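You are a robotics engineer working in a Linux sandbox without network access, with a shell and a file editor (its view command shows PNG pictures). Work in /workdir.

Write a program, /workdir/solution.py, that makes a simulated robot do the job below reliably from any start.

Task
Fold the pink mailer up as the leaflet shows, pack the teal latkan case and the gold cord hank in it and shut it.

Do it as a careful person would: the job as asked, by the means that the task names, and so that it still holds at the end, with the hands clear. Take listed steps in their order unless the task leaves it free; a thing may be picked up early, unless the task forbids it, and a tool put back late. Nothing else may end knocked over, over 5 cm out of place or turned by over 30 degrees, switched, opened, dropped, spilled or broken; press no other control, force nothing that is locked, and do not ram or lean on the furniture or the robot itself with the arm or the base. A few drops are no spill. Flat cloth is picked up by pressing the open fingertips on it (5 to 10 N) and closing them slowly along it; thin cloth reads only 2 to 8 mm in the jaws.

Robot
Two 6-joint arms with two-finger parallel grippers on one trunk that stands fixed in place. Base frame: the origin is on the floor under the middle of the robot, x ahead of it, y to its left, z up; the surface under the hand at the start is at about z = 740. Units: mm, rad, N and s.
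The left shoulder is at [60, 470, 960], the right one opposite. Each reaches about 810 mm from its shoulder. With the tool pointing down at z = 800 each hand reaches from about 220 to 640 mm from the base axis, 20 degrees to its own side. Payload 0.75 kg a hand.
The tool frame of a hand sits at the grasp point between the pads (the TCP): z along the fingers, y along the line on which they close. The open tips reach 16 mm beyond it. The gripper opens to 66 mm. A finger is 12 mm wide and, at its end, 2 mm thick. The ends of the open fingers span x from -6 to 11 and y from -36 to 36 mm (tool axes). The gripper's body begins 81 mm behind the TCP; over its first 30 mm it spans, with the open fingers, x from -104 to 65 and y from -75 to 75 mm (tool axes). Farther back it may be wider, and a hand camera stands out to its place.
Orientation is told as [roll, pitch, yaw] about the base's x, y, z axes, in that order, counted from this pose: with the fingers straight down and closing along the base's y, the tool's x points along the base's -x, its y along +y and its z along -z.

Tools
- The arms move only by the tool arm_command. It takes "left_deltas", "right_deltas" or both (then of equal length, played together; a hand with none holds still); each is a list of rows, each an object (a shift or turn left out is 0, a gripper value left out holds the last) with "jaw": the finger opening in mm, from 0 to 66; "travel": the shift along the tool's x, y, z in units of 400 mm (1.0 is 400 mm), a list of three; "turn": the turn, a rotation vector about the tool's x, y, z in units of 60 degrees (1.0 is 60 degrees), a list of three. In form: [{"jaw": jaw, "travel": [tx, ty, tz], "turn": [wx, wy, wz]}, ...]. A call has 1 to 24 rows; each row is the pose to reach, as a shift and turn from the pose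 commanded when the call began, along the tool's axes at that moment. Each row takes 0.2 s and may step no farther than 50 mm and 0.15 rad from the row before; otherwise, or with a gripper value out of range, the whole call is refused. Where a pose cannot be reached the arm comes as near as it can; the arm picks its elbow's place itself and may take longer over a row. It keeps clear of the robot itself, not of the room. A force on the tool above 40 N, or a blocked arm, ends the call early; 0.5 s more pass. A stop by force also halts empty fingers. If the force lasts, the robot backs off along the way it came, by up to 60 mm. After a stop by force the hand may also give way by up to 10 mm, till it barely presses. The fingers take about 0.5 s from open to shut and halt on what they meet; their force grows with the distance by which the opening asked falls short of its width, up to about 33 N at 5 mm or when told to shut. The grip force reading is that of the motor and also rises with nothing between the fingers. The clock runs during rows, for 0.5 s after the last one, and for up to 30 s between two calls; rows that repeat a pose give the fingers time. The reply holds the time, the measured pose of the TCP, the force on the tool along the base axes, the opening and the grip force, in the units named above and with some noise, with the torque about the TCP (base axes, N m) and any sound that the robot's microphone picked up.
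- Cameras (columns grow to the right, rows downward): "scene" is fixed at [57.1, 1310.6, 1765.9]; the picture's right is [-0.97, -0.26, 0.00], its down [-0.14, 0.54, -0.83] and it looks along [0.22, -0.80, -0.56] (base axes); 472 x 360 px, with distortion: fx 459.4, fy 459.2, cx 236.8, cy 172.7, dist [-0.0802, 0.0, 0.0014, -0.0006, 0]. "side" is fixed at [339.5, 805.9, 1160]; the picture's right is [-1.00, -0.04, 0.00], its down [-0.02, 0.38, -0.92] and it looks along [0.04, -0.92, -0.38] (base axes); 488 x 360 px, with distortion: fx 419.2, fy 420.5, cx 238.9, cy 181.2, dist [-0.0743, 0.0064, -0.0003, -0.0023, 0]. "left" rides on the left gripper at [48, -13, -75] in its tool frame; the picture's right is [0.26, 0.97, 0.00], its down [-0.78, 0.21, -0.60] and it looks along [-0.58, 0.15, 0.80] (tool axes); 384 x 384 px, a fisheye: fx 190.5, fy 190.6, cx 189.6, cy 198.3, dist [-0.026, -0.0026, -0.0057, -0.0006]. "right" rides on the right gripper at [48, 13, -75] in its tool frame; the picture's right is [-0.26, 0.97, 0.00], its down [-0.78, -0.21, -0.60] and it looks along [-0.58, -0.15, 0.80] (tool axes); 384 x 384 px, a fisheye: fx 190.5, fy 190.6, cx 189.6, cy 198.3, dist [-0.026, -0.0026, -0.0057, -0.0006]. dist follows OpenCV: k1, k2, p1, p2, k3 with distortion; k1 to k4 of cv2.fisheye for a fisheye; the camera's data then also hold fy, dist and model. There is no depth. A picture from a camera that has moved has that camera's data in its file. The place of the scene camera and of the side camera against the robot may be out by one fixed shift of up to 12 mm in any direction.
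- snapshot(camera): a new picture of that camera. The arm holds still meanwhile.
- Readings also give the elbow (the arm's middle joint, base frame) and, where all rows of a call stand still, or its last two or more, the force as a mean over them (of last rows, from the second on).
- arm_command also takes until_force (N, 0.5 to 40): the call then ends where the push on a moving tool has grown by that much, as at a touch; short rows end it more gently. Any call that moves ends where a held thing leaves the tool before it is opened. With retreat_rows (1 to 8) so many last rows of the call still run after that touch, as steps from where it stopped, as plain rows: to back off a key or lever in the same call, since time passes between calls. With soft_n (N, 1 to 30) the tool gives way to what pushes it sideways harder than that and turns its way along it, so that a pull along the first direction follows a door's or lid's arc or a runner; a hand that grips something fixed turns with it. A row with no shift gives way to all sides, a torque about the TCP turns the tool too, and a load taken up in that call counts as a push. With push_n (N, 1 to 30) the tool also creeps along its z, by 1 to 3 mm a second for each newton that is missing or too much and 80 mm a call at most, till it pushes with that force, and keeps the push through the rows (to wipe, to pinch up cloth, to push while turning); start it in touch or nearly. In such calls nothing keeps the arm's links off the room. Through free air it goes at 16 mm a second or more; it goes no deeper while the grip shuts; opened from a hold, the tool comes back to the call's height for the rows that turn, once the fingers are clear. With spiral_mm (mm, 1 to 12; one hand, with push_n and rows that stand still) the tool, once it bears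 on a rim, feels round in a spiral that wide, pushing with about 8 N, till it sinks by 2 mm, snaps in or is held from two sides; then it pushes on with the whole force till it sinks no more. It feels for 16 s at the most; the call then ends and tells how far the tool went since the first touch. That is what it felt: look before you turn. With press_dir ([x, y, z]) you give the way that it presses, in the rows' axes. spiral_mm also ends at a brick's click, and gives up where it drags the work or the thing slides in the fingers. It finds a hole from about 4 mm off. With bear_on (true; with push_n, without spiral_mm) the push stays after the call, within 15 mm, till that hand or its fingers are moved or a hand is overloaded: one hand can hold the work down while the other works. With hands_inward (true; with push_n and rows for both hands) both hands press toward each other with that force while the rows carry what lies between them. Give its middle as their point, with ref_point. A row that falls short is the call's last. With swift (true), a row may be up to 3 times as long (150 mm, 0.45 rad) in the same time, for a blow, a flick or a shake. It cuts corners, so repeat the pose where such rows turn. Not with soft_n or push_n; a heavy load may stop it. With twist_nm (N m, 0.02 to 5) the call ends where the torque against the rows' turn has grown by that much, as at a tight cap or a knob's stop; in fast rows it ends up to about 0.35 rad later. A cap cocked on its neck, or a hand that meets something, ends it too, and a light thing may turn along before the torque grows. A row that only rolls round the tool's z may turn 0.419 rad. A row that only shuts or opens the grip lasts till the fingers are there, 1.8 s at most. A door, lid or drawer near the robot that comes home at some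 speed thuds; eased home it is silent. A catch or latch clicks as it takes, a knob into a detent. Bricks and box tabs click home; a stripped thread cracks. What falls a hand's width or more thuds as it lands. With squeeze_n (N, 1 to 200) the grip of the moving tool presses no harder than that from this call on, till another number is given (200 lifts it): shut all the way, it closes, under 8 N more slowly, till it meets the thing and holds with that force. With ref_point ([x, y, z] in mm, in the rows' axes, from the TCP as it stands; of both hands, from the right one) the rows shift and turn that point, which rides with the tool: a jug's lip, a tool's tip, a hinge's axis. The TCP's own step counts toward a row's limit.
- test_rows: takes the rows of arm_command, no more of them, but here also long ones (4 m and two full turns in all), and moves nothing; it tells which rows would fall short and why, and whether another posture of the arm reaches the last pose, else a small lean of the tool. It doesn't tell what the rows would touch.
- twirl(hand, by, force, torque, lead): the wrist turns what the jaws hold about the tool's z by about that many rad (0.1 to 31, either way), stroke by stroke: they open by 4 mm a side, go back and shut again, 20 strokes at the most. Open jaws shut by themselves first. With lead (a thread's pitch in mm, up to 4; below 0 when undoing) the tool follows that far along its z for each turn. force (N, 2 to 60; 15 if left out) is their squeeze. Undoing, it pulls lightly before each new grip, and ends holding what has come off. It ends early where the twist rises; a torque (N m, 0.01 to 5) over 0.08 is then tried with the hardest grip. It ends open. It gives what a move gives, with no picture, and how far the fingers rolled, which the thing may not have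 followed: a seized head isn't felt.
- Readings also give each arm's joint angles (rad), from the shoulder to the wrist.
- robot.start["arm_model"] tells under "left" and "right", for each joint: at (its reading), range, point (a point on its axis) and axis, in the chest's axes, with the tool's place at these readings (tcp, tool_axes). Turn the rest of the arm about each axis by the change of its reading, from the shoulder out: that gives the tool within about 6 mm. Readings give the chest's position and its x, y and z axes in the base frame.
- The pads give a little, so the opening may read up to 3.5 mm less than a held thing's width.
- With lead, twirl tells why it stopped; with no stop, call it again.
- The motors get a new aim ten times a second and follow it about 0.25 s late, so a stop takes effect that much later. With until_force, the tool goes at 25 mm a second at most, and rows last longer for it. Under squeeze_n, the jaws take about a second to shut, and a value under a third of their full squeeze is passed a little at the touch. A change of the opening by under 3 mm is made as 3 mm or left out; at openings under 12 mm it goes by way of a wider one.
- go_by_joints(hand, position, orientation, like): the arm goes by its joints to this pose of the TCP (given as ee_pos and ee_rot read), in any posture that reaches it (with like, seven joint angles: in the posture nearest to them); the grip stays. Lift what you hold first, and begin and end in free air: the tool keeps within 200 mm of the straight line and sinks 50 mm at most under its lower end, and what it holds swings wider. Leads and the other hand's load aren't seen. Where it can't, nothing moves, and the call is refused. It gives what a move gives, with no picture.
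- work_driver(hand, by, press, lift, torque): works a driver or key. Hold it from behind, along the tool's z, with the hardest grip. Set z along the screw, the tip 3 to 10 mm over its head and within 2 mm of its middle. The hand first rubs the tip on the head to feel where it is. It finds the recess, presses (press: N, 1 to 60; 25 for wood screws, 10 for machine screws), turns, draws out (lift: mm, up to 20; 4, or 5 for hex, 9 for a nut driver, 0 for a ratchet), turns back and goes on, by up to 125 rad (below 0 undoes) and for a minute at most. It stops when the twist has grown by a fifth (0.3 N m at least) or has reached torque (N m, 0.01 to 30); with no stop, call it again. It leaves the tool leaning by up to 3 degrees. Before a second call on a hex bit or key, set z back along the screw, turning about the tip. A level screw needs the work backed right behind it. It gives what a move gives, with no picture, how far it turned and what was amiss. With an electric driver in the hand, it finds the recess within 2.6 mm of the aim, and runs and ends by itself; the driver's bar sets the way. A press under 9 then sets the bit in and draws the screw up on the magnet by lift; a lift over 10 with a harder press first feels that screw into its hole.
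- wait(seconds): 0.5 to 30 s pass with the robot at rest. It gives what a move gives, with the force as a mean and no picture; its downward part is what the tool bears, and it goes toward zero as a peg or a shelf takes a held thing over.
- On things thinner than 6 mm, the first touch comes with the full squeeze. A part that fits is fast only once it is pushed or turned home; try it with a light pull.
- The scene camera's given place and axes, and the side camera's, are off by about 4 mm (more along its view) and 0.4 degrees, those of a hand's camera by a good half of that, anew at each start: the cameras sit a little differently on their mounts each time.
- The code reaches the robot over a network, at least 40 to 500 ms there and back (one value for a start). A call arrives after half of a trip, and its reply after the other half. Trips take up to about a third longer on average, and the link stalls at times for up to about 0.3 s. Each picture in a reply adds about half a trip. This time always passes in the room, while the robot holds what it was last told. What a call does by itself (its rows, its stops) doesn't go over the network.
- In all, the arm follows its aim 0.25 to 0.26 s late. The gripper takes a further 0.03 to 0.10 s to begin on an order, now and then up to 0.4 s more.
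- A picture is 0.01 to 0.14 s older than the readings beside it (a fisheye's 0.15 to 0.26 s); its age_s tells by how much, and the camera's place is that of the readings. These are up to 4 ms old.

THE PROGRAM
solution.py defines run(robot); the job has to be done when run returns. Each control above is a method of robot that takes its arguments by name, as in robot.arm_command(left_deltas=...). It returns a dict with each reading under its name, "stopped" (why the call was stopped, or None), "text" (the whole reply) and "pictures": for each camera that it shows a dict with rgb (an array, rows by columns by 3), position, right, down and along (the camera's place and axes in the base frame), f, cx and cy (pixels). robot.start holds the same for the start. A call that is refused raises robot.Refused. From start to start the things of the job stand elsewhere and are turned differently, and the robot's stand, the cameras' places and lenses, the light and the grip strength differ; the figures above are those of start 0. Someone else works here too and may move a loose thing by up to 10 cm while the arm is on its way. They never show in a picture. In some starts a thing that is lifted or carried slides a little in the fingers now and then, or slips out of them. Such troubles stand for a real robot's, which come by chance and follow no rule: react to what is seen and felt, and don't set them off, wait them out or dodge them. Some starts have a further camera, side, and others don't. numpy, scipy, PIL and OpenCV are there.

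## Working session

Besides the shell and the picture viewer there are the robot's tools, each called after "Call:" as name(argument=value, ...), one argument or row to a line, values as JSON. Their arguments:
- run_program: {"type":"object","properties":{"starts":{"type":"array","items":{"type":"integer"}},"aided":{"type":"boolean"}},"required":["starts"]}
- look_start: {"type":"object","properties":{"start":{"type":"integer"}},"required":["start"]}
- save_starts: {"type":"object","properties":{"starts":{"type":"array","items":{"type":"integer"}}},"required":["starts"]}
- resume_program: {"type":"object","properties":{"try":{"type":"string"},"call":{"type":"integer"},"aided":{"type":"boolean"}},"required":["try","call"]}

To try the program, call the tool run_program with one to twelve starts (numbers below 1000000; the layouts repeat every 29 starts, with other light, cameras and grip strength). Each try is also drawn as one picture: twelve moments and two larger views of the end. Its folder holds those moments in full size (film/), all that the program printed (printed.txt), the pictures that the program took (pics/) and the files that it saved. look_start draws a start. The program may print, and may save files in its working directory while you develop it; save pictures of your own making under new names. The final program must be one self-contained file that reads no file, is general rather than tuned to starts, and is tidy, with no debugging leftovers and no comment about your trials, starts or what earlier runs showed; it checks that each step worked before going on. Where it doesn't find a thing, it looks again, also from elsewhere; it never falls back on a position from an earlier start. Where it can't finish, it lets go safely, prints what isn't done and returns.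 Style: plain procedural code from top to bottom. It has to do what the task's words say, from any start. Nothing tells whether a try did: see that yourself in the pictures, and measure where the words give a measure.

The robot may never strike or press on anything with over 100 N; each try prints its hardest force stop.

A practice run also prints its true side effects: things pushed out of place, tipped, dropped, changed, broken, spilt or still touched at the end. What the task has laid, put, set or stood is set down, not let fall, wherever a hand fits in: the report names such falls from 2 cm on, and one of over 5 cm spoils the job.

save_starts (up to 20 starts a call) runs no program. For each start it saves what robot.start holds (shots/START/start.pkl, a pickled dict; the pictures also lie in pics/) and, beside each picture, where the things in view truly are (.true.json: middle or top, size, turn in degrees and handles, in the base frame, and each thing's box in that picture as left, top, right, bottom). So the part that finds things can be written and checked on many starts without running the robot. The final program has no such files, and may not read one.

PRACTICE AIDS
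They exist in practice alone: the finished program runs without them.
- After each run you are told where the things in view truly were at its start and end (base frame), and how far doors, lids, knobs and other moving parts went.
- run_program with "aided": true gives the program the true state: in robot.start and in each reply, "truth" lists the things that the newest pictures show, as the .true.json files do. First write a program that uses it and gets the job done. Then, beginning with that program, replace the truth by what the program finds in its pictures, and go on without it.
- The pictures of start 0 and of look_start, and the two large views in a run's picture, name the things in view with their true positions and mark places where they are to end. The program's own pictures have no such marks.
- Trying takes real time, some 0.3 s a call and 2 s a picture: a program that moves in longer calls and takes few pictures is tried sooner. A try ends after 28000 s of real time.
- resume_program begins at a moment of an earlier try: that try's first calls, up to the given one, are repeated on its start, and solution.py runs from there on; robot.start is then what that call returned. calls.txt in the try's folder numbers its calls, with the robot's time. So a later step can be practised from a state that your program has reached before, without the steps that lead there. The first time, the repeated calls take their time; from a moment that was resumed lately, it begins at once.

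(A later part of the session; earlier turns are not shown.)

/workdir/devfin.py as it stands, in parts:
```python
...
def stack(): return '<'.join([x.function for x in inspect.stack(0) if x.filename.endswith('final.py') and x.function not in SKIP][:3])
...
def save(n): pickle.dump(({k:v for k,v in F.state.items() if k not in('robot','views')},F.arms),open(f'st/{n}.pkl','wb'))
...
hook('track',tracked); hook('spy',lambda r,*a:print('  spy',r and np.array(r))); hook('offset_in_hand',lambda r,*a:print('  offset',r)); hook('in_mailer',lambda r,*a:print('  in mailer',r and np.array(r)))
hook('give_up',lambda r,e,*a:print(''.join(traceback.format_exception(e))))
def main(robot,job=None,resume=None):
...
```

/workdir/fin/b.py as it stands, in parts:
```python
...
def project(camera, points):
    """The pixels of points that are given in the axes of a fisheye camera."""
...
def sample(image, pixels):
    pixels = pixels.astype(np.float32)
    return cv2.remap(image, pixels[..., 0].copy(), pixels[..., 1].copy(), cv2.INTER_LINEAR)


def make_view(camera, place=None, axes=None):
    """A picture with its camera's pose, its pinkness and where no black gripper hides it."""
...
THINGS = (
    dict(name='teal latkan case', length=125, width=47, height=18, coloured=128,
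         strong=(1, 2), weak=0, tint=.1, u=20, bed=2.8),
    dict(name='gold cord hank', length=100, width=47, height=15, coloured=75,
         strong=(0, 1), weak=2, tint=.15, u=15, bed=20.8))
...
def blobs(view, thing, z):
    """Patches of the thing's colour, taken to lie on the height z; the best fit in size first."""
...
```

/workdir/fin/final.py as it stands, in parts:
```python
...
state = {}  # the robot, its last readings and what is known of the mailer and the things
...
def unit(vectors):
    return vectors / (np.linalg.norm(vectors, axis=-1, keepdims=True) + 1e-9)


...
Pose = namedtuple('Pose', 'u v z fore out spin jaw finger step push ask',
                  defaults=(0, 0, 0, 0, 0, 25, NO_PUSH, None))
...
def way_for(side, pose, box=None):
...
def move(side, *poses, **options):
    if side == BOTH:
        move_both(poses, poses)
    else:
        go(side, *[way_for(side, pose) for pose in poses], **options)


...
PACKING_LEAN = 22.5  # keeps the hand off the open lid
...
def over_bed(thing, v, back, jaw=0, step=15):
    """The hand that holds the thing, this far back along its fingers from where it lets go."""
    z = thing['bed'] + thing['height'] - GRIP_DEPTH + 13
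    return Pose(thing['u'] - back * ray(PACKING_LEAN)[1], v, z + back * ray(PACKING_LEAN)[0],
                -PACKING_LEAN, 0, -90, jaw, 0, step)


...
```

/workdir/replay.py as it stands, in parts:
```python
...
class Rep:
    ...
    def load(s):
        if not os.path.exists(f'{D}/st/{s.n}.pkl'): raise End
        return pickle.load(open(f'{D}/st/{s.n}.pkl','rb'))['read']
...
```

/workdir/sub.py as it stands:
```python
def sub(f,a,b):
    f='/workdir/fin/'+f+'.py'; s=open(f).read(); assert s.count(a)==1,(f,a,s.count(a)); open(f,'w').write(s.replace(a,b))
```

View /workdir/v/m119.png

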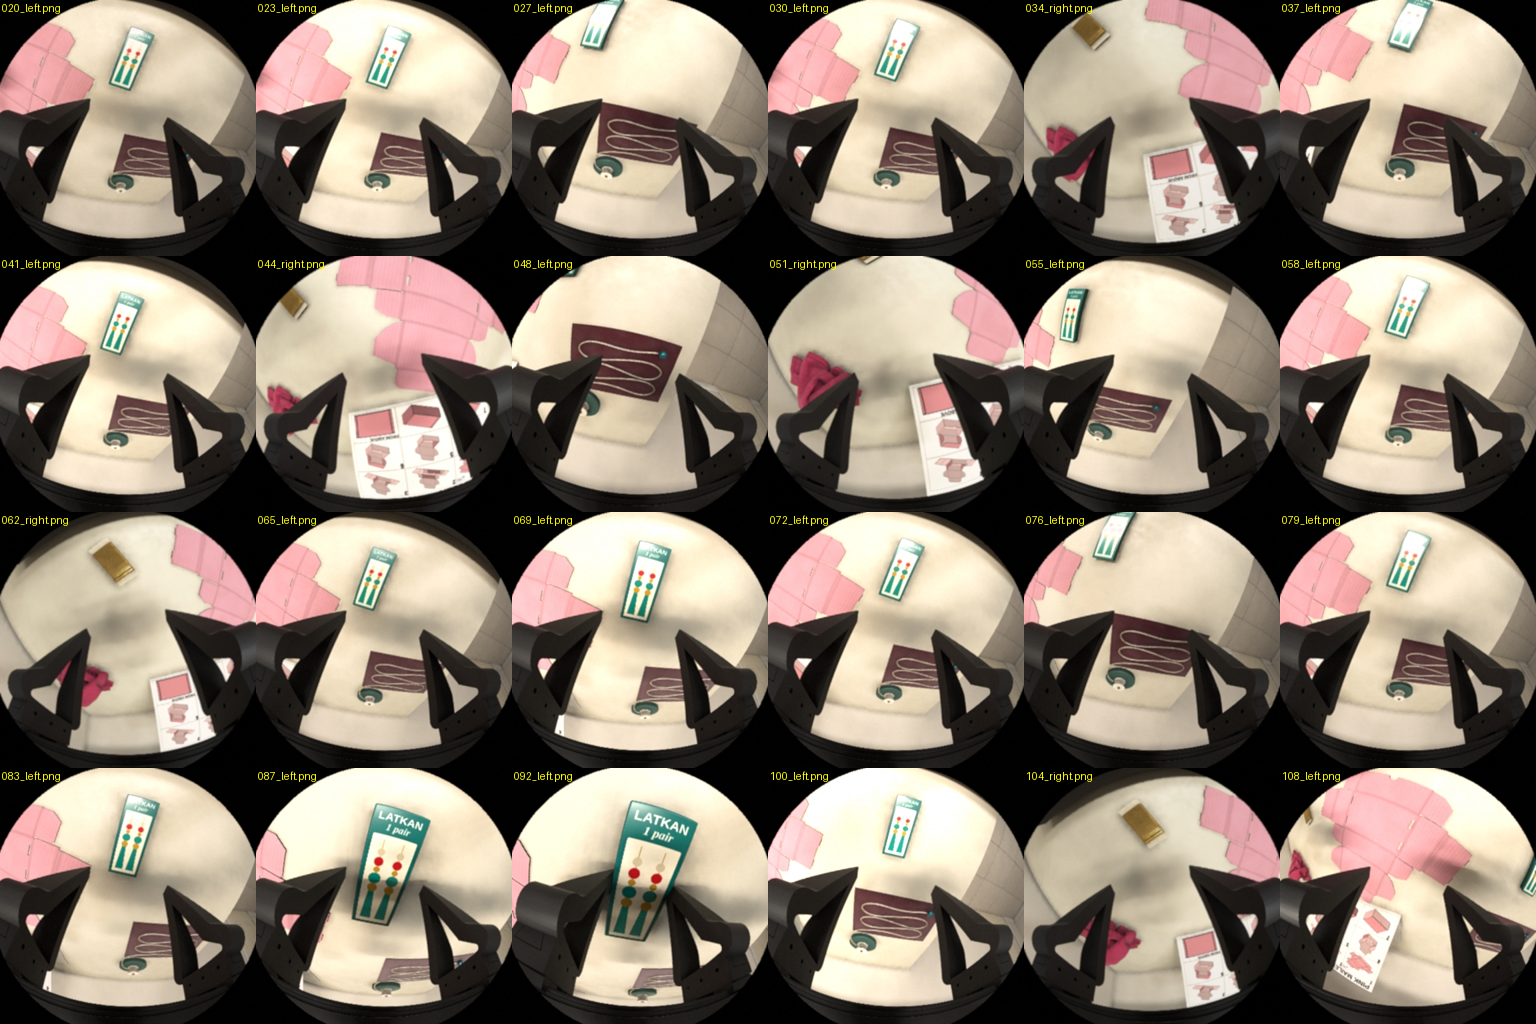

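```bash
cd /workdir && grep -n "^def \|^# [A-Z]" fin/b.py | tr '\n' ';' | cut -c1-2500; echo; awk '/^# The things|^THINGS|^Blob/{f=1} f' fin/b.py | head -130
```

```text
2:# The mailer's model. Its place, called box, is [x, y, turn, z] of the middle of its base.;8:def part(side, name):;12:def cut_panels():;56:def family(name):;62:def draw_sheet():;75:def panel_at(points):;80:def sample_rims(spacing=5):;101:def folded(angles):;112:def box_frame(box):;117:# Laying the model on pictures;119:def project(camera, points):;131:def sample(image, pixels):;136:def make_view(camera, place=None, axes=None):;148:def viewpoint(view, box):;154:def pixels_of(view, box, points):;159:def first_hit(shape, eye, points):;169:def visible_edges(view, box, shape, pick=slice(None)):;195:def edge_pixels(view, box, points, outward):;205:def edge_strength(view, pixels, normals, outline, offsets):;214:def covered_card(view, box, shape):;224:def support(views, box, angles, pick):;239:def scan_hinge(views, box, angles, hinge, guess):;248:def search_place(views, box, angles, reach, turn, step):;269:def match_edges(views, box, angles, reach):;298:def refine(views, box, angles, slack, reaches):;318:def track(views, box, angles, unsure, locked, reach):;331:def find_sheet(views):;338:# Calibration. An arm's correction holds the errors of its six joint readings and the shift and;350:def mount_of(side, correction):;355:def camera_pose(side, q, correction):;361:def match_fingers(shot, correction, reach):;381:def match_sheet(view, box, reach):;397:def unpack(unknowns):;402:def calibration_errors(unknowns, shots, sheets, fingers, touches):;421:def calibrate(shots, box, touches=(), reaches=(24, 16, 10, 6, 4, 3)):;453:# The things to pack: their size, the length over which their colour shows, the colour channels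;465:def blobs(view, thing, z):;

# The things to pack: their size, the length over which their colour shows, the colour channels
# that are strong and weak in it, and at which u and on what height they are to lie in the mailer.

THINGS = (
    dict(name='teal latkan case', length=125, width=47, height=18, coloured=128,
         strong=(1, 2), weak=0, tint=.1, u=20, bed=2.8),
    dict(name='gold cord hank', length=100, width=47, height=15, coloured=75,
         strong=(0, 1), weak=2, tint=.15, u=15, bed=20.8))
VIVID = .165  # a tint that the things reach and coloured light on grey does not
Blob = namedtuple('Blob', 'misfit x y turn')


def blobs(view, thing, z):
    """Patches of the thing's colour, taken to lie on the height z; the best fit in size first."""
    x, y = np.meshgrid(np.arange(120, 640.), np.arange(-600, 600.))
    plane = np.stack([x, y, np.full_like(x, z + .6 * thing['height'])], -1)
    points = (plane - view['place']) @ view['axes']
    pixels = project(view['camera'], points)
    image = sample(view['camera']['rgb'], pixels).astype(np.float32)
    grey = ((sample(view['clear'], pixels) > .5) & (unit(points)[..., 2] > .5)
            & (image.min(2) > .72 * image.max(2)))
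    if grey.sum() < 2000:
        return []
    image /= np.median(image[grey], axis=0)
    tint = (image[..., thing['strong']].min(2) - image[..., thing['weak']]) / (image.max(2) + .25)
    mask = (tint > thing['tint']).astype(np.uint8)
    mask = cv2.morphologyEx(mask, cv2.MORPH_OPEN, np.ones((2, 2), np.uint8))
    disc = cv2.getStructuringElement(cv2.MORPH_ELLIPSE, (15, 15))
    mask = cv2.morphologyEx(mask, cv2.MORPH_CLOSE, disc)
    found = []
    for contour in cv2.findContours(mask, cv2.RETR_EXTERNAL, cv2.CHAIN_APPROX_NONE)[0]:
        if len(contour) < 60:
            continue
        inside = cv2.fillPoly(np.zeros_like(mask), [contour], 1) > 0
        if np.percentile(tint[inside], 80) < VIVID:
            continue
        (column, row), (width, length), turn = cv2.minAreaRect(contour)
        if width > length:
            width, length, turn = length, width, turn + 90
        misfit = abs(width - thing['width']) / 12 + abs(length - thing['coloured']) / 20
        found.append(Blob(misfit, column + 119.5, row - 600.5, turn))
    return sorted(found)
```

```bash
cd /workdir && cat runs/102_start119/pics/020_left.json | head -c 900; echo; sed -n 117,147p fin/b.py; cat > glare.py <<'EOF'
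import sys,json,glob,os; sys.path.insert(0,'/workdir/fin')
import numpy as np, cv2, final as F
from PIL import Image
def cam(p):
    c=json.load(open(p[:-4]+'.json')); c['rgb']=np.array(Image.open(p).convert('RGB')); return c
def top(view,thing,z):
    x, y = np.meshgrid(np.arange(120, 640.), np.arange(-600, 600.))
    plane = np.stack([x, y, np.full_like(x, z + .6 * thing['height'])], -1)
    points = (plane - view['place']) @ view['axes']
    pixels = F.project(view['camera'], points)
    raw = F.sample(view['camera']['rgb'], pixels); image=raw.astype(np.float32)
    grey = ((F.sample(view['clear'], pixels) > .5) & (F.unit(points)[..., 2] > .5) & (image.min(2) > .72 * image.max(2)))
    m=np.median(image[grey], axis=0); image/=m
    return raw,(image[..., thing['strong']].min(2) - image[..., thing['weak']]) / (image.max(2) + .25),m
if __name__=='__main__':
    out=[]
    for n in ('020','023','030','037','058','065','072','079','100'):
        v=F.make_view(cam(f'runs/102_start119/pics/{n}_left.png')); b=F.blobs(v,F.THINGS[0],741.4); raw,t,m=top(v,F.THINGS[0],741.4)
        print(n,np.round(b[:2],1).tolist(),m)
        cx,cy=int(b[0].x-120),int(b[0].y+600); s=np.s_[cy-60:cy+60,max(cx-100,0):max(cx-100,0)+200]
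        tt=np.dstack([(t>.1)*255,np.clip(t*1500+60,0,255),(t>.04)*255]).astype(np.uint8)
        out.append(np.vstack([raw[s],tt[s]]))
    W=np.vstack([np.hstack(out[i:i+3]) for i in (0,3,6)])
    Image.fromarray(W.astype(np.uint8)).resize((W.shape[1]*3//2,W.shape[0]*3//2)).save('v/glare.png')
EOF
python glare.py
```

```text
{"position": [317.7, 206.2, 999.9], "right": [-0.2612, 0.9652, -0.0169], "down": [0.787, 0.223, 0.5753], "along": [0.559, 0.137, -0.8178], "f": 190.5, "cx": 189.6, "cy": 198.3, "fy": 190.6, "dist": [-0.026, -0.0026, -0.0057, -0.0006], "model": "fisheye", "age_s": 0.171}
# Laying the model on pictures

def project(camera, points):
    """The pixels of points that are given in the axes of a fisheye camera."""
    x, y, z = np.moveaxis(points, -1, 0)
    k1, k2, k3, k4 = camera['dist'][:4]
    radius = np.hypot(x, y) + 1e-9
    off_axis = np.minimum(np.arctan2(radius, z), 1.45)
    square = off_axis ** 2
    scale = off_axis * (1 + square * (k1 + square * (k2 + square * (k3 + square * k4)))) / radius
    return np.stack([camera['f'] * x * scale + camera['cx'],
                     camera['fy'] * y * scale + camera['cy']], -1)


def sample(image, pixels):
    pixels = pixels.astype(np.float32)
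    return cv2.remap(image, pixels[..., 0].copy(), pixels[..., 1].copy(), cv2.INTER_LINEAR)


def make_view(camera, place=None, axes=None):
    """A picture with its camera's pose, its pinkness and where no black gripper hides it."""
    image = cv2.GaussianBlur(camera['rgb'].astype(np.float32), (0, 0), .8)
    bright = image.max(2)
    dark = (bright < .27 * np.percentile(bright, 90)).astype(np.uint8)
    dark = cv2.morphologyEx(dark, cv2.MORPH_OPEN, np.ones((4, 4), np.uint8))
    clear = 1 - cv2.dilate(dark, np.ones((5, 5), np.uint8)).astype(np.float32)
    pink = (image[..., 0] * .6 + image[..., 2] * .4 - image[..., 1]) / (bright + 20)
    return dict(camera=camera, place=place, axes=axes, pink=pink, light=np.log(bright + 20),
                clear=clear, card=(np.clip((pink - .05) / .1, 0, 1) - .5) * clear)

Traceback (most recent call last):
  File "/workdir/glare.py", line 18, in <module>
    v=F.make_view(cam(f'runs/102_start119/pics/{n}_left.png')); b=F.blobs(v,F.THINGS[0],741.4); raw,t,m=top(v,F.THINGS[0],741.4)
                                                                  ~~~~~~~^^^^^^^^^^^^^^^^^^^^^
  File "/workdir/fin/final.py", line 773, in blobs
    points = (plane - view['place']) @ view['axes']
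              ~~~~~~^~~~~~~~~~~~~~~
TypeError: unsupported operand type(s) for -: 'float' and 'NoneType'
```

View /workdir/v/glare.png

```text
The path /workdir/v/glare.png does not exist. Please provide a valid path.
```

```bash
cd /workdir && python - <<'EOF'
s=open('glare.py').read()
s=s.replace("def top(","def view(p):\n    c=cam(p); return F.make_view(c,np.array(c['position']),np.array([c['right'],c['down'],c['along']]).T)\ndef top(").replace("F.make_view(cam(f'runs/102_start119/pics/{n}_left.png'))","view(f'runs/102_start119/pics/{n}_left.png')")
open('glare.py','w').write(s)
EOF
python glare.py
```

```text
020 [[0.1, 323.1, 211.7, 84.4]] [205. 190. 165.]
023 [] [251. 210. 196.]Traceback (most recent call last):
  File "/workdir/glare.py", line 22, in <module>
    cx,cy=int(b[0].x-120),int(b[0].y+600); s=np.s_[cy-60:cy+60,max(cx-100,0):max(cx-100,0)+200]
              ~^^^
IndexError: list index out of range
```

View /workdir/v/glare.png

```text
The path /workdir/v/glare.png does not exist. Please provide a valid path.
```

```bash
cd /workdir && python - <<'EOF'
s=open('glare.py').read()
s=s[:s.index("if __name__")]+'''if __name__=='__main__':
    out=[]
    for n in ('020','023','030','041','058','065','069','072','079','100'):
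        v=view(f'runs/102_start119/pics/{n}_left.png'); b=F.blobs(v,F.THINGS[0],741.4); raw,t,m=top(v,F.THINGS[0],741.4)
        print(n,np.round(b[:2],1).tolist(),m)
        s=np.s_[500:1200:2,::2]
        tt=np.dstack([(t>.1)*255,np.clip(t*1500+60,0,255),(t>.04)*255]).astype(np.uint8)
        out.append(np.vstack([raw[s],tt[s]]))
    W=np.hstack(out[:6])
    Image.fromarray(W.astype(np.uint8)).save('v/glare.png')
'''
open('glare.py','w').write(s)
EOF
python glare.py
```

```text
020 [[0.1, 323.1, 211.7, 84.4]] [205. 190. 165.]
023 [] [251. 210. 196.]
030 [] [237. 203. 187.]
041 [] [248. 206. 195.]
058 [] [247. 207. 193.]
065 [[0.1, 323.7, 211.4, 84.8]] [223. 196. 180.]
069 [] [243. 207. 194.]
072 [] [243. 202. 191.]
079 [[0.1, 323.3, 211.2, 84.4]] [227. 201. 182.]
100 [[0.1, 341.9, 315.4, 91.1]] [254. 242. 218.]
```

View /workdir/v/glare.png

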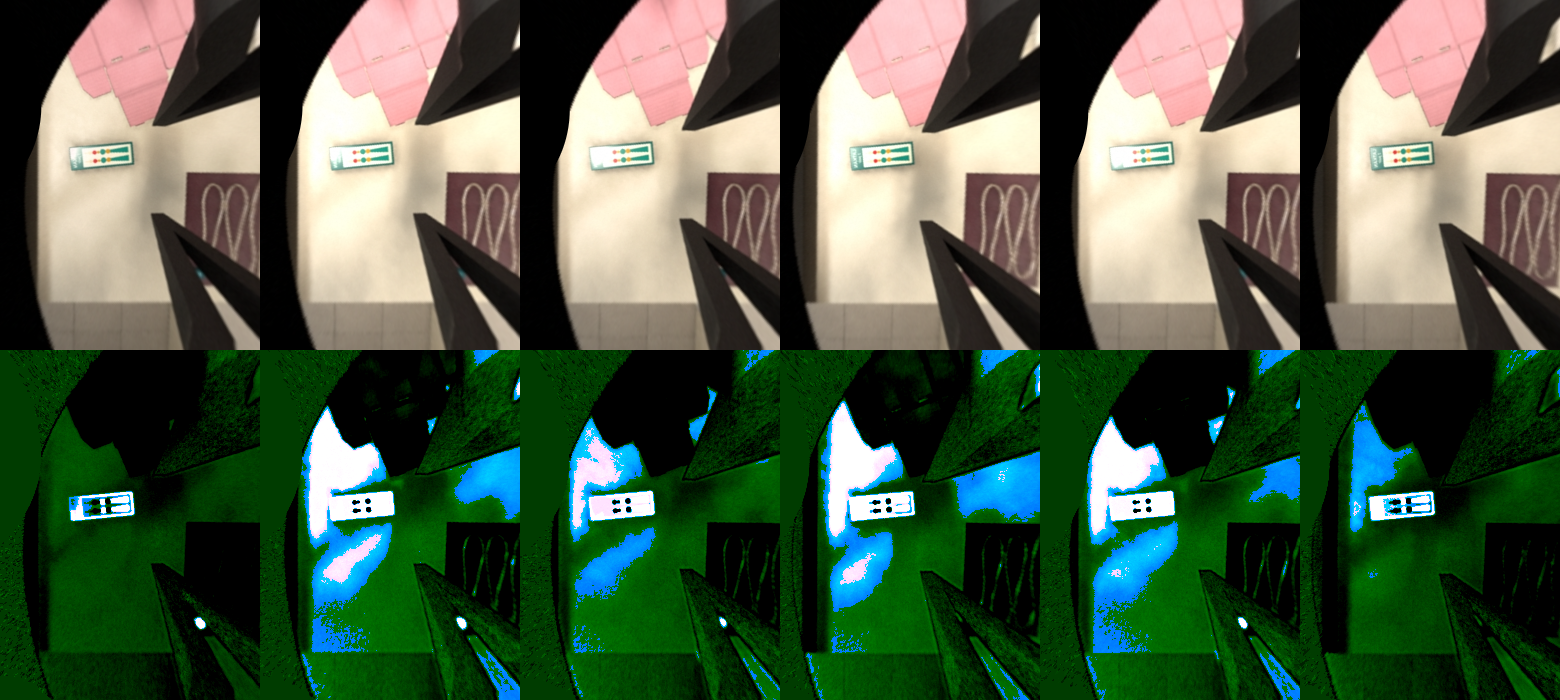

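```bash
cd /workdir && nproc && cp fin/final.py fin/final_102.py && python - <<'EOF'
from sub import sub
sub('b','''    grey = ((sample(view['clear'], pixels) > .5) & (unit(points)[..., 2] > .5)
            & (image.min(2) > .72 * image.max(2)))
    if grey.sum() < 2000:
        return []
    image /= np.median(image[grey], axis=0)
    tint = (image[..., thing['strong']].min(2) - image[..., thing['weak']]) / (image.max(2) + .25)
    mask = (tint > thing['tint']).astype(np.uint8)
''','''    grey = ((sample(view['clear'], pixels) > .5) & (sample(view['pink'], pixels) < .05)
            & (unit(points)[..., 2] > .5) & (image.min(2) > .72 * image.max(2)))
    if grey.sum() < 2000:
        return []
    burnt_out = image[..., thing['weak']] > 245
    image /= np.median(image[grey], axis=0)
    tint = (image[..., thing['strong']].min(2) - image[..., thing['weak']]) / (image.max(2) + .25)
    mask = ((tint > thing['tint']) & ~burnt_out).astype(np.uint8)
''')
sub('a','''        if 'left the tool' in stop:  # card slides off the fingertips in the course of a fold
''','''        if 'left the tool' in stop and not state['carrying']:  # card slides off the fingertips
''')
EOF
cat fin/[abcd].py > fin/final.py
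cat > blobtest.py <<'EOF'
import sys,json,glob,os,re; sys.path.insert(0,'/workdir/fin')
import numpy as np, cv2, final as N, final_102 as O
from glare import view
from multiprocessing import Pool
cv2.setNumThreads(1)
def one(a):
    p,k=a; v=view(p); return p,k,[ (M.blobs(v,M.THINGS[k],741.4) or [None])[0] for M in (O,N)]
if __name__=='__main__':
    jobs=[]
    for d in sorted(sum([glob.glob(f'runs/{r}_start*') for r in sys.argv[1:]],[])):
        ps=sorted(glob.glob(d+'/pics/*_left.png')+glob.glob(d+'/pics/*_right.png')); ns=[int(os.path.basename(p)[:3]) for p in ps]
        for p,n in zip(ps,ns):
            if n and n-1 not in ns and n+1 not in ns and abs(json.load(open(p[:-4]+'.json'))['position'][1])>150: jobs.append((p,int('right' in p)))
    with Pool() as P: res=P.map(one,jobs,4)
    m=np.array([[b.misfit if b else 99 for b in r[2]] for r in res]); print(len(res),'ok old/new',(m<1).sum(0),(m<2.5).sum(0))
    for (p,k,(a,b)),(x,y) in zip(res,m):
        if abs(x-y)>.3 or (a and b and np.hypot(a.x-b.x,a.y-b.y)>3): print(p[5:],a and np.round(a,1).tolist(),b and np.round(b,1).tolist())
EOF
time python blobtest.py 100 102
```

```text
2
428 ok old/new [409 415] [415 420]
102_start119/pics/023_left.png None [0.1, 323.1, 211.4, 84.6]
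102_start119/pics/030_left.png None [0.1, 323.5, 211.1, 84.6]
102_start119/pics/037_left.png [0.5, 322.2, 208.8, 84.1] [3.6, 286.7, 213.4, 84.3]
102_start119/pics/041_left.png None [0.1, 323.7, 211.7, 84.6]
102_start119/pics/058_left.png None [0.1, 323.9, 211.3, 84.6]
102_start119/pics/069_left.png None [0.1, 324.3, 214.1, 84.7]
102_start119/pics/072_left.png None [0.1, 323.1, 211.6, 84.4]
102_start126/pics/036_left.png [1.9, 342.6, 312.4, 171.7] [0.8, 338.2, 313.0, 170.1]
102_start129/pics/024_left.png [0.2, 360.0, 249.3, 122.3] [0.5, 363.8, 251.7, 122.5]
real	1m7.452s
user	2m0.225s
sys	0m8.784s
```

Call:
save_starts(
  starts=[2001,2002,2003,2004,2005,2006,2007,2008,2009,2010,2011,2012,2013,2014,2015,2016,2017,2018,2019,2020],
)

```text
shots/2001: start.pkl, pics/000_scene.true.json, pics/000_right.true.json, pics/000_left.true.json, pics/000_side.true.json
shots/2002: start.pkl, pics/000_scene.true.json, pics/000_right.true.json, pics/000_left.true.json, pics/000_side.true.json
shots/2003: start.pkl, pics/000_scene.true.json, pics/000_right.true.json, pics/000_left.true.json, pics/000_side.true.json
shots/2004: start.pkl, pics/000_scene.true.json, pics/000_right.true.json, pics/000_left.true.json, pics/000_side.true.json
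shots/2005: start.pkl, pics/000_scene.true.json, pics/000_right.true.json, pics/000_left.true.json, pics/000_side.true.json
shots/2006: start.pkl, pics/000_scene.true.json, pics/000_right.true.json, pics/000_left.true.json, pics/000_side.true.json
shots/2007: start.pkl, pics/000_scene.true.json, pics/000_right.true.json, pics/000_left.true.json, pics/000_side.true.json
shots/2008: start.pkl, pics/000_scene.true.json, pics/000_right.true.json, pics/000_left.true.json, pics/000_side.true.json
shots/2009: start.pkl, pics/000_scene.true.json, pics/000_right.true.json, pics/000_left.true.json, pics/000_side.true.json
shots/2010: start.pkl, pics/000_scene.true.json, pics/000_right.true.json, pics/000_left.true.json, pics/000_side.true.json
shots/2011: start.pkl, pics/000_scene.true.json, pics/000_right.true.json, pics/000_left.true.json, pics/000_side.true.json
shots/2012: start.pkl, pics/000_scene.true.json, pics/000_right.true.json, pics/000_left.true.json, pics/000_side.true.json
shots/2013: start.pkl, pics/000_scene.true.json, pics/000_right.true.json, pics/000_left.true.json, pics/000_side.true.json
shots/2014: start.pkl, pics/000_scene.true.json, pics/000_right.true.json, pics/000_left.true.json, pics/000_side.true.json
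shots/2015: start.pkl, pics/000_scene.true.json, pics/000_right.true.json, pics/000_left.true.json, pics/000_side.true.json
shots/2016: start.pkl, pics/000_scene.true.json, pics/000_right.true.json, pics/000_left.true.json, pics/000_side.true.json
shots/2017: start.pkl, pics/000_scene.true.json, pics/000_right.true.json, pics/000_left.true.json, pics/000_side.true.json
shots/2018: start.pkl, pics/000_scene.true.json, pics/000_right.true.json, pics/000_left.true.json, pics/000_side.true.json
shots/2019: start.pkl, pics/000_scene.true.json, pics/000_right.true.json, pics/000_left.true.json, pics/000_side.true.json
shots/2020: start.pkl, pics/000_scene.true.json, pics/000_right.true.json, pics/000_left.true.json, pics/000_side.true.json
```

```bash
cd /workdir && cat >> blobtest.py <<'EOF'
    from PIL import Image, ImageDraw
    bad=[(p,b) for (p,k,(a,b)),(x,y) in zip(res,m) if y>.8][:18]; W=Image.new('RGB',(256*6,256*3))
    for i,(p,b) in enumerate(bad):
        im=Image.open(p).resize((256,256)); ImageDraw.Draw(im).text((2,2),p[5:-4].replace('/pics/',' ')+(' %.1f'%b.misfit if b else ' none'),fill='cyan'); W.paste(im,((i%6)*256,(i//6)*256))
    W.save('v/bad.png')
EOF
python blobtest.py 100 102 >/dev/null
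```

```text
(no output)
```

View /workdir/v/bad.png

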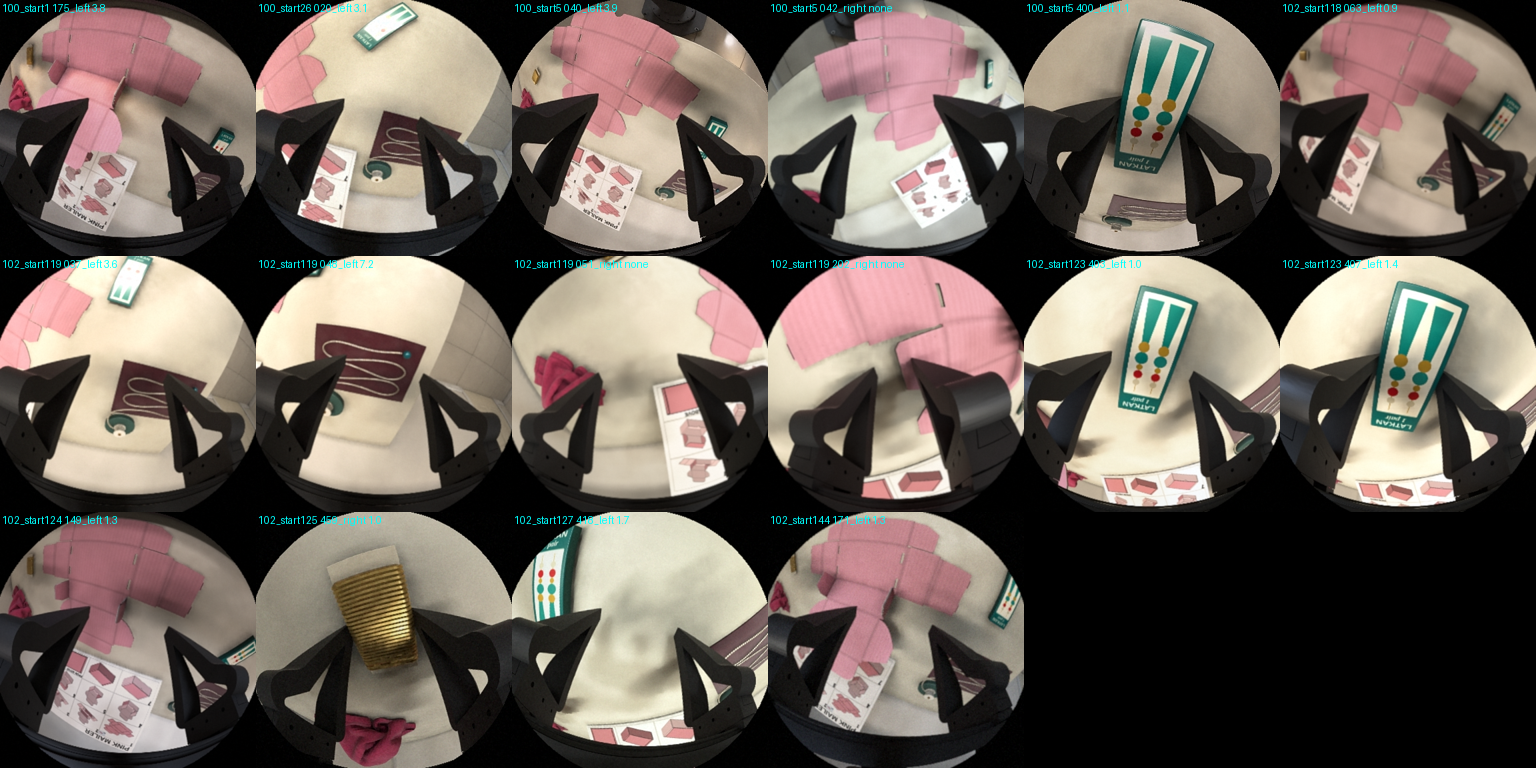

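```bash
cd /workdir && ls runs/100_start0 | tr '\n' ' '; for d in runs/100_start*; do echo $d $(grep -m3 -i "drag" $d/log.txt | sed -n 2p | cut -c1-200); done; python - <<'EOF'
import pickle,numpy as np,glob
from PIL import Image
def stat(im):
    im=np.array(im)[40:170,90:300].reshape(-1,3).astype(float); g=im[im.min(1)>.6*im.max(1)]
    return np.percentile(g,70,axis=0).round().astype(int).tolist()
for s in list(range(2001,2021)):
    P=pickle.load(open(f'shots/{s}/start.pkl','rb'))['pictures']; print(s,s%29,stat(P['left']['rgb']),stat(P['right']['rgb']))
for s in (119,123,118):
    print(s,[stat(Image.open(f'runs/102_start{s}/pics/000_{h}.png').convert('RGB')) for h in('left','right')])
EOF
```

```text
calls.txt film film.png log.txt pics printed.txt shots solution.py st runs/100_start0
runs/100_start1
runs/100_start16
runs/100_start20
runs/100_start21
runs/100_start22
runs/100_start23
runs/100_start24
runs/100_start25
runs/100_start26
runs/100_start27
runs/100_start5
2001 0 [209, 172, 157] [218, 152, 158]
2002 1 [223, 220, 208] [228, 184, 190]
2003 2 [227, 167, 161] [237, 183, 177]
2004 3 [203, 162, 159] [194, 160, 143]
2005 4 [198, 181, 158] [204, 147, 140]
2006 5 [232, 209, 184] [234, 179, 171]
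2007 6 [254, 240, 216] [234, 192, 198]
2008 7 [202, 175, 157] [168, 115, 116]
2009 8 [205, 169, 158] [205, 148, 153]
2010 9 [246, 191, 175] [218, 185, 171]
2011 10 [214, 203, 176] [254, 207, 184]
2012 11 [189, 163, 143] [216, 154, 146]
2013 12 [237, 217, 188] [211, 153, 154]
2014 13 [231, 179, 184] [205, 172, 165]
2015 14 [197, 160, 148] [220, 158, 159]
2016 15 [183, 170, 157] [189, 147, 153]
2017 16 [191, 142, 139] [203, 177, 149]
2018 17 [204, 185, 167] [227, 176, 173]
2019 18 [170, 146, 141] [162, 114, 120]
2020 19 [194, 176, 163] [205, 153, 150]
119 [[254, 200, 187], [239, 205, 183]]
123 [[255, 241, 210], [255, 229, 211]]
118 [[196, 135, 135], [198, 166, 156]]
```

```bash
cd /workdir && for d in runs/100_start* runs/097_start*; do echo $d $(grep -m3 -i "slide\|drag\|place" $d/log.txt | sed -n 1,2p | grep -o "F\[[^]]*\]" | tr '\n' ' '); done; sed -n 18,30p runs/100_start0/log.txt | cut -c1-200
```

```text
runs/100_start0
runs/100_start1
runs/100_start16
runs/100_start20
runs/100_start21
runs/100_start22
runs/100_start23
runs/100_start24
runs/100_start25
runs/100_start26
runs/100_start27
runs/100_start5
runs/097_start10
runs/097_start14
runs/097_start15
runs/097_start16
runs/097_start17
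runs/097_start18
runs/097_start19
runs/097_start3
runs/097_start4
runs/097_start9
  see#40 fit 1.00 [ 0.4 -0.1  0.1] 

STAGE the hands are not gauged 0
#42 pulled: l tip[  3.4 110.4   3.2] e[3.4 0.5 1.2] F[ 5.4 -1.8  8.6] j0.0 r tip[   3.7 -112.9    1.9] e[ 3.8 -2.9 -0.1] F[ -1.9 -12.2  20.9] j0.0 box(314,-4,-3.3)  
  see#47 fit 1.01 [-1.6 -0.5  0.3] 
bundle [102.3 101.9 106.5 107.1  97.   96.5 104.7 101.7] [318.4   2.7 -10.7 741.6]
#66 touch: l tip[ -0.3 112.7   2.4] e[-0.   2.7 -0.1] F[-1.9  1.5 21.8] j0.0 r tip[   0.2 -111.5    2. ] e[ 0.1 -1.6 -0.5] F[-0.7 -2.4 22.9] j0.0 box(314,-4,-3.4)  
  see#71 fit 1.02 [0.4 1.7 0.2] 
bundle [103.4 102.3 105.6 107.9  98.8  97.7 105.1 102.1] [317.9   2.2 -10.5 741. ]
delta [4.4 6.2 0.3]
  see#75 fit 1.02 [-0.1 -0.9 -0.1] 

STAGE a back ear is not folded 0
```

```bash
cd /workdir && for d in runs/100_start* runs/097_start*; do echo ${d#runs/} $(grep -m1 "pulled" $d/log.txt | grep -o "[eF]\[[^]]*\]" | tr -s ' ' | tr '\n' ' '); done; python - <<'EOF'
from PIL import Image, ImageDraw
d='runs/102_start119/pics/'
import os
ns=[n for n in sorted(os.listdir(d)) if n.endswith('png') and 107<int(n[:3])<150][:6]
W=Image.new('RGB',(256*6,256))
for i,n in enumerate(ns):
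    im=Image.open(d+n).resize((256,256)); ImageDraw.Draw(im).text((2,2),n,fill='cyan'); W.paste(im,(i*256,0))
W.save('v/m119.png')
EOF
```

```text
100_start0 e[3.4 0.5 1.2] F[ 5.4 -1.8 8.6] e[ 3.8 -2.9 -0.1] F[ -1.9 -12.2 20.9]
100_start1 e[1. 2.8 0.6] F[-7. 10.6 21.3] e[-6.8 0.5 0.6] F[-10.9 -6. 19.2]
100_start16 e[-0.8 -2.6 1.2] F[ 0.5 -4.9 9.3] e[ 0.3 -4.7 1.5] F[ -6.1 -12.4 22.6]
100_start20 e[-0.5 4.4 -1.2] F[-5.4 10. 20.4] e[-0. 0.6 0.9] F[3.3 6.6 8. ]
100_start21 e[-3.3 -1.2 0.8] F[ 0.4 -3.3 10.7] e[ 7.6 -4.6 2. ] F[ -2.1 -13.6 21.1]
100_start22 e[2.1 4.9 0.9] F[-2.7 9.7 20.7] e[-5. 0.2 1. ] F[-1.5 3.7 9.1]
100_start23 e[ 2.8 5.5 -0. ] F[3.8 2. 6.6] e[-2.2 1.2 -0.1] F[1.8 5.3 9.5]
100_start24 e[2.1 6.5 0.4] F[0.5 6.5 9.6] e[-7.8 4.7 0.7] F[-9.5 -3.1 18.6]
100_start25 e[ 4.2 6.1 -0.7] F[-1.8 10.1 17.6] e[-0.6 1.6 0.3] F[2.6 5.4 8.9]
100_start26 e[-4.3 -0.3 0.3] F[-4.1 2.3 9. ] e[ 7.5 -3.2 0.1] F[ 8.5 0. 10. ]
100_start27 e[ 2.3 -2.3 1.2] F[ 5.9 -6.3 7.9] e[1.2 3. 0.4] F[ 0.2 -1.2 13.3]
100_start5 e[ 4.2 -1.3 0.3] F[ 7.4 -4.9 6.5] e[0.5 2.1 1.7] F[-0.2 -3. 14.5]
097_start10 e[-5.5 -1.6 -1.3] F[-8.9 5.9 21.5] e[-3.8 -1.8 0.8] F[-12.5 -14.1 25.8]
097_start14 e[-0.3 -0.8 0.1] F[ 2.8 -5.4 8.3] e[ 4. -4.5 0.5] F[ -3.3 -11.6 19. ]
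097_start15 e[ 0.1 1.3 -0.9] F[-4.6 5.5 18.5] e[1.5 2.2 0.6] F[5.6 6.1 7.4]
097_start16 e[-1.5 -2.2 1.7] F[ 2.5 -6. 9.9] e[-0.3 -4.5 0.7] F[ -5.6 -10.9 22.2]
097_start17 e[-2.3 -1. -0.3] F[ 1.6 -5.9 6.8] e[ 5.1 -6.8 -0.5] F[ 5.3 -0.1 6.5]
097_start18 e[3.3 6.1 0.2] F[-0.1 12.1 18.9] e[-0. 1.9 1.4] F[-0.5 4.4 10. ]
097_start19 e[ 1.3 -1.5 0. ] F[-1.8 1.2 13.3] e[ 5.8 -1.5 0.6] F[8.6 4.1 6.6]
097_start3 e[ 2.6 -3.4 1.1] F[ 6.2 -6.8 6.8] e[ 0.9 1.6 -0.2] F[ 0. -2.9 14.3]
097_start4 e[-2.2 2. 0.2] F[ 1.4 -2.5 3.7] e[-5.2 4.9 0.4] F[ 0.4 10.3 8.2]
097_start9 e[-7. -2.1 -0.1] F[-0.7 -7.5 11.2] e[ 7.3 -0.7 1.9] F[ 0.7 -6.8 15.7]
```

View /workdir/v/m119.png

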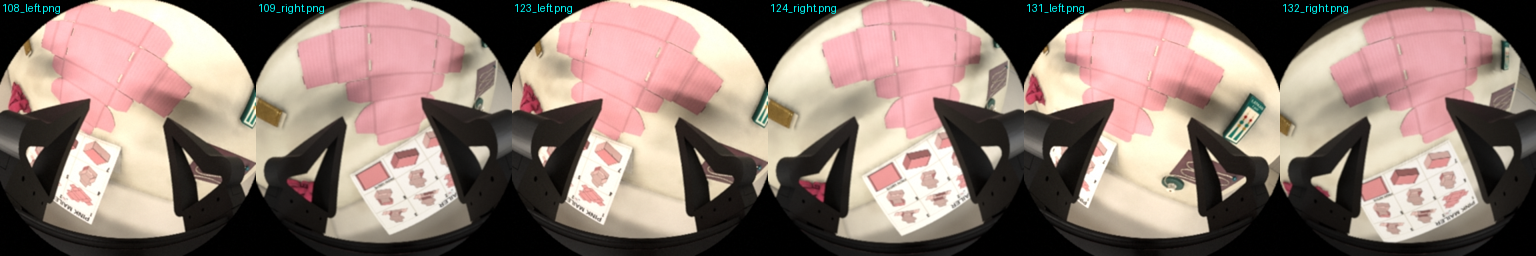

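```bash
cd /workdir && python - <<'EOF'
from sub import sub
sub('d','''                 way_for(side, Pose(-30, 220, 130, -PACKING_LEAN / 2, spin=-90))],
                [way_for(side, over_bed(thing, 0, 115, step=25))]):
''','''                 way_for(side, Pose(-30, 220, 130, -PACKING_LEAN / 2, spin=-90))]):
''')
sub('d','''    move(side, over_bed(thing, v, 100), over_bed(thing, v, 15), over_bed(thing, v, 0, step=5),
         over_bed(thing, v, 0))
''','''    move(side, over_bed(thing, v, 115, step=25), over_bed(thing, v, 15),
         over_bed(thing, v, 0, step=5), over_bed(thing, v, 0))
''')
EOF
cat fin/[abcd].py > fin/final.py
sed -i "s/print(''.join(traceback.format_exception(e)))/print(''.join(traceback.format_exception(e)) if isinstance(e,Exception) else e)/" devfin.py
cat > solution.py <<'EOF'
import sys; sys.path.insert(0,'/workdir')
from devfin import *
def run(robot): main(robot)
EOF
diff sol_102.py fin/final.py | wc -l
```

```text
27
```

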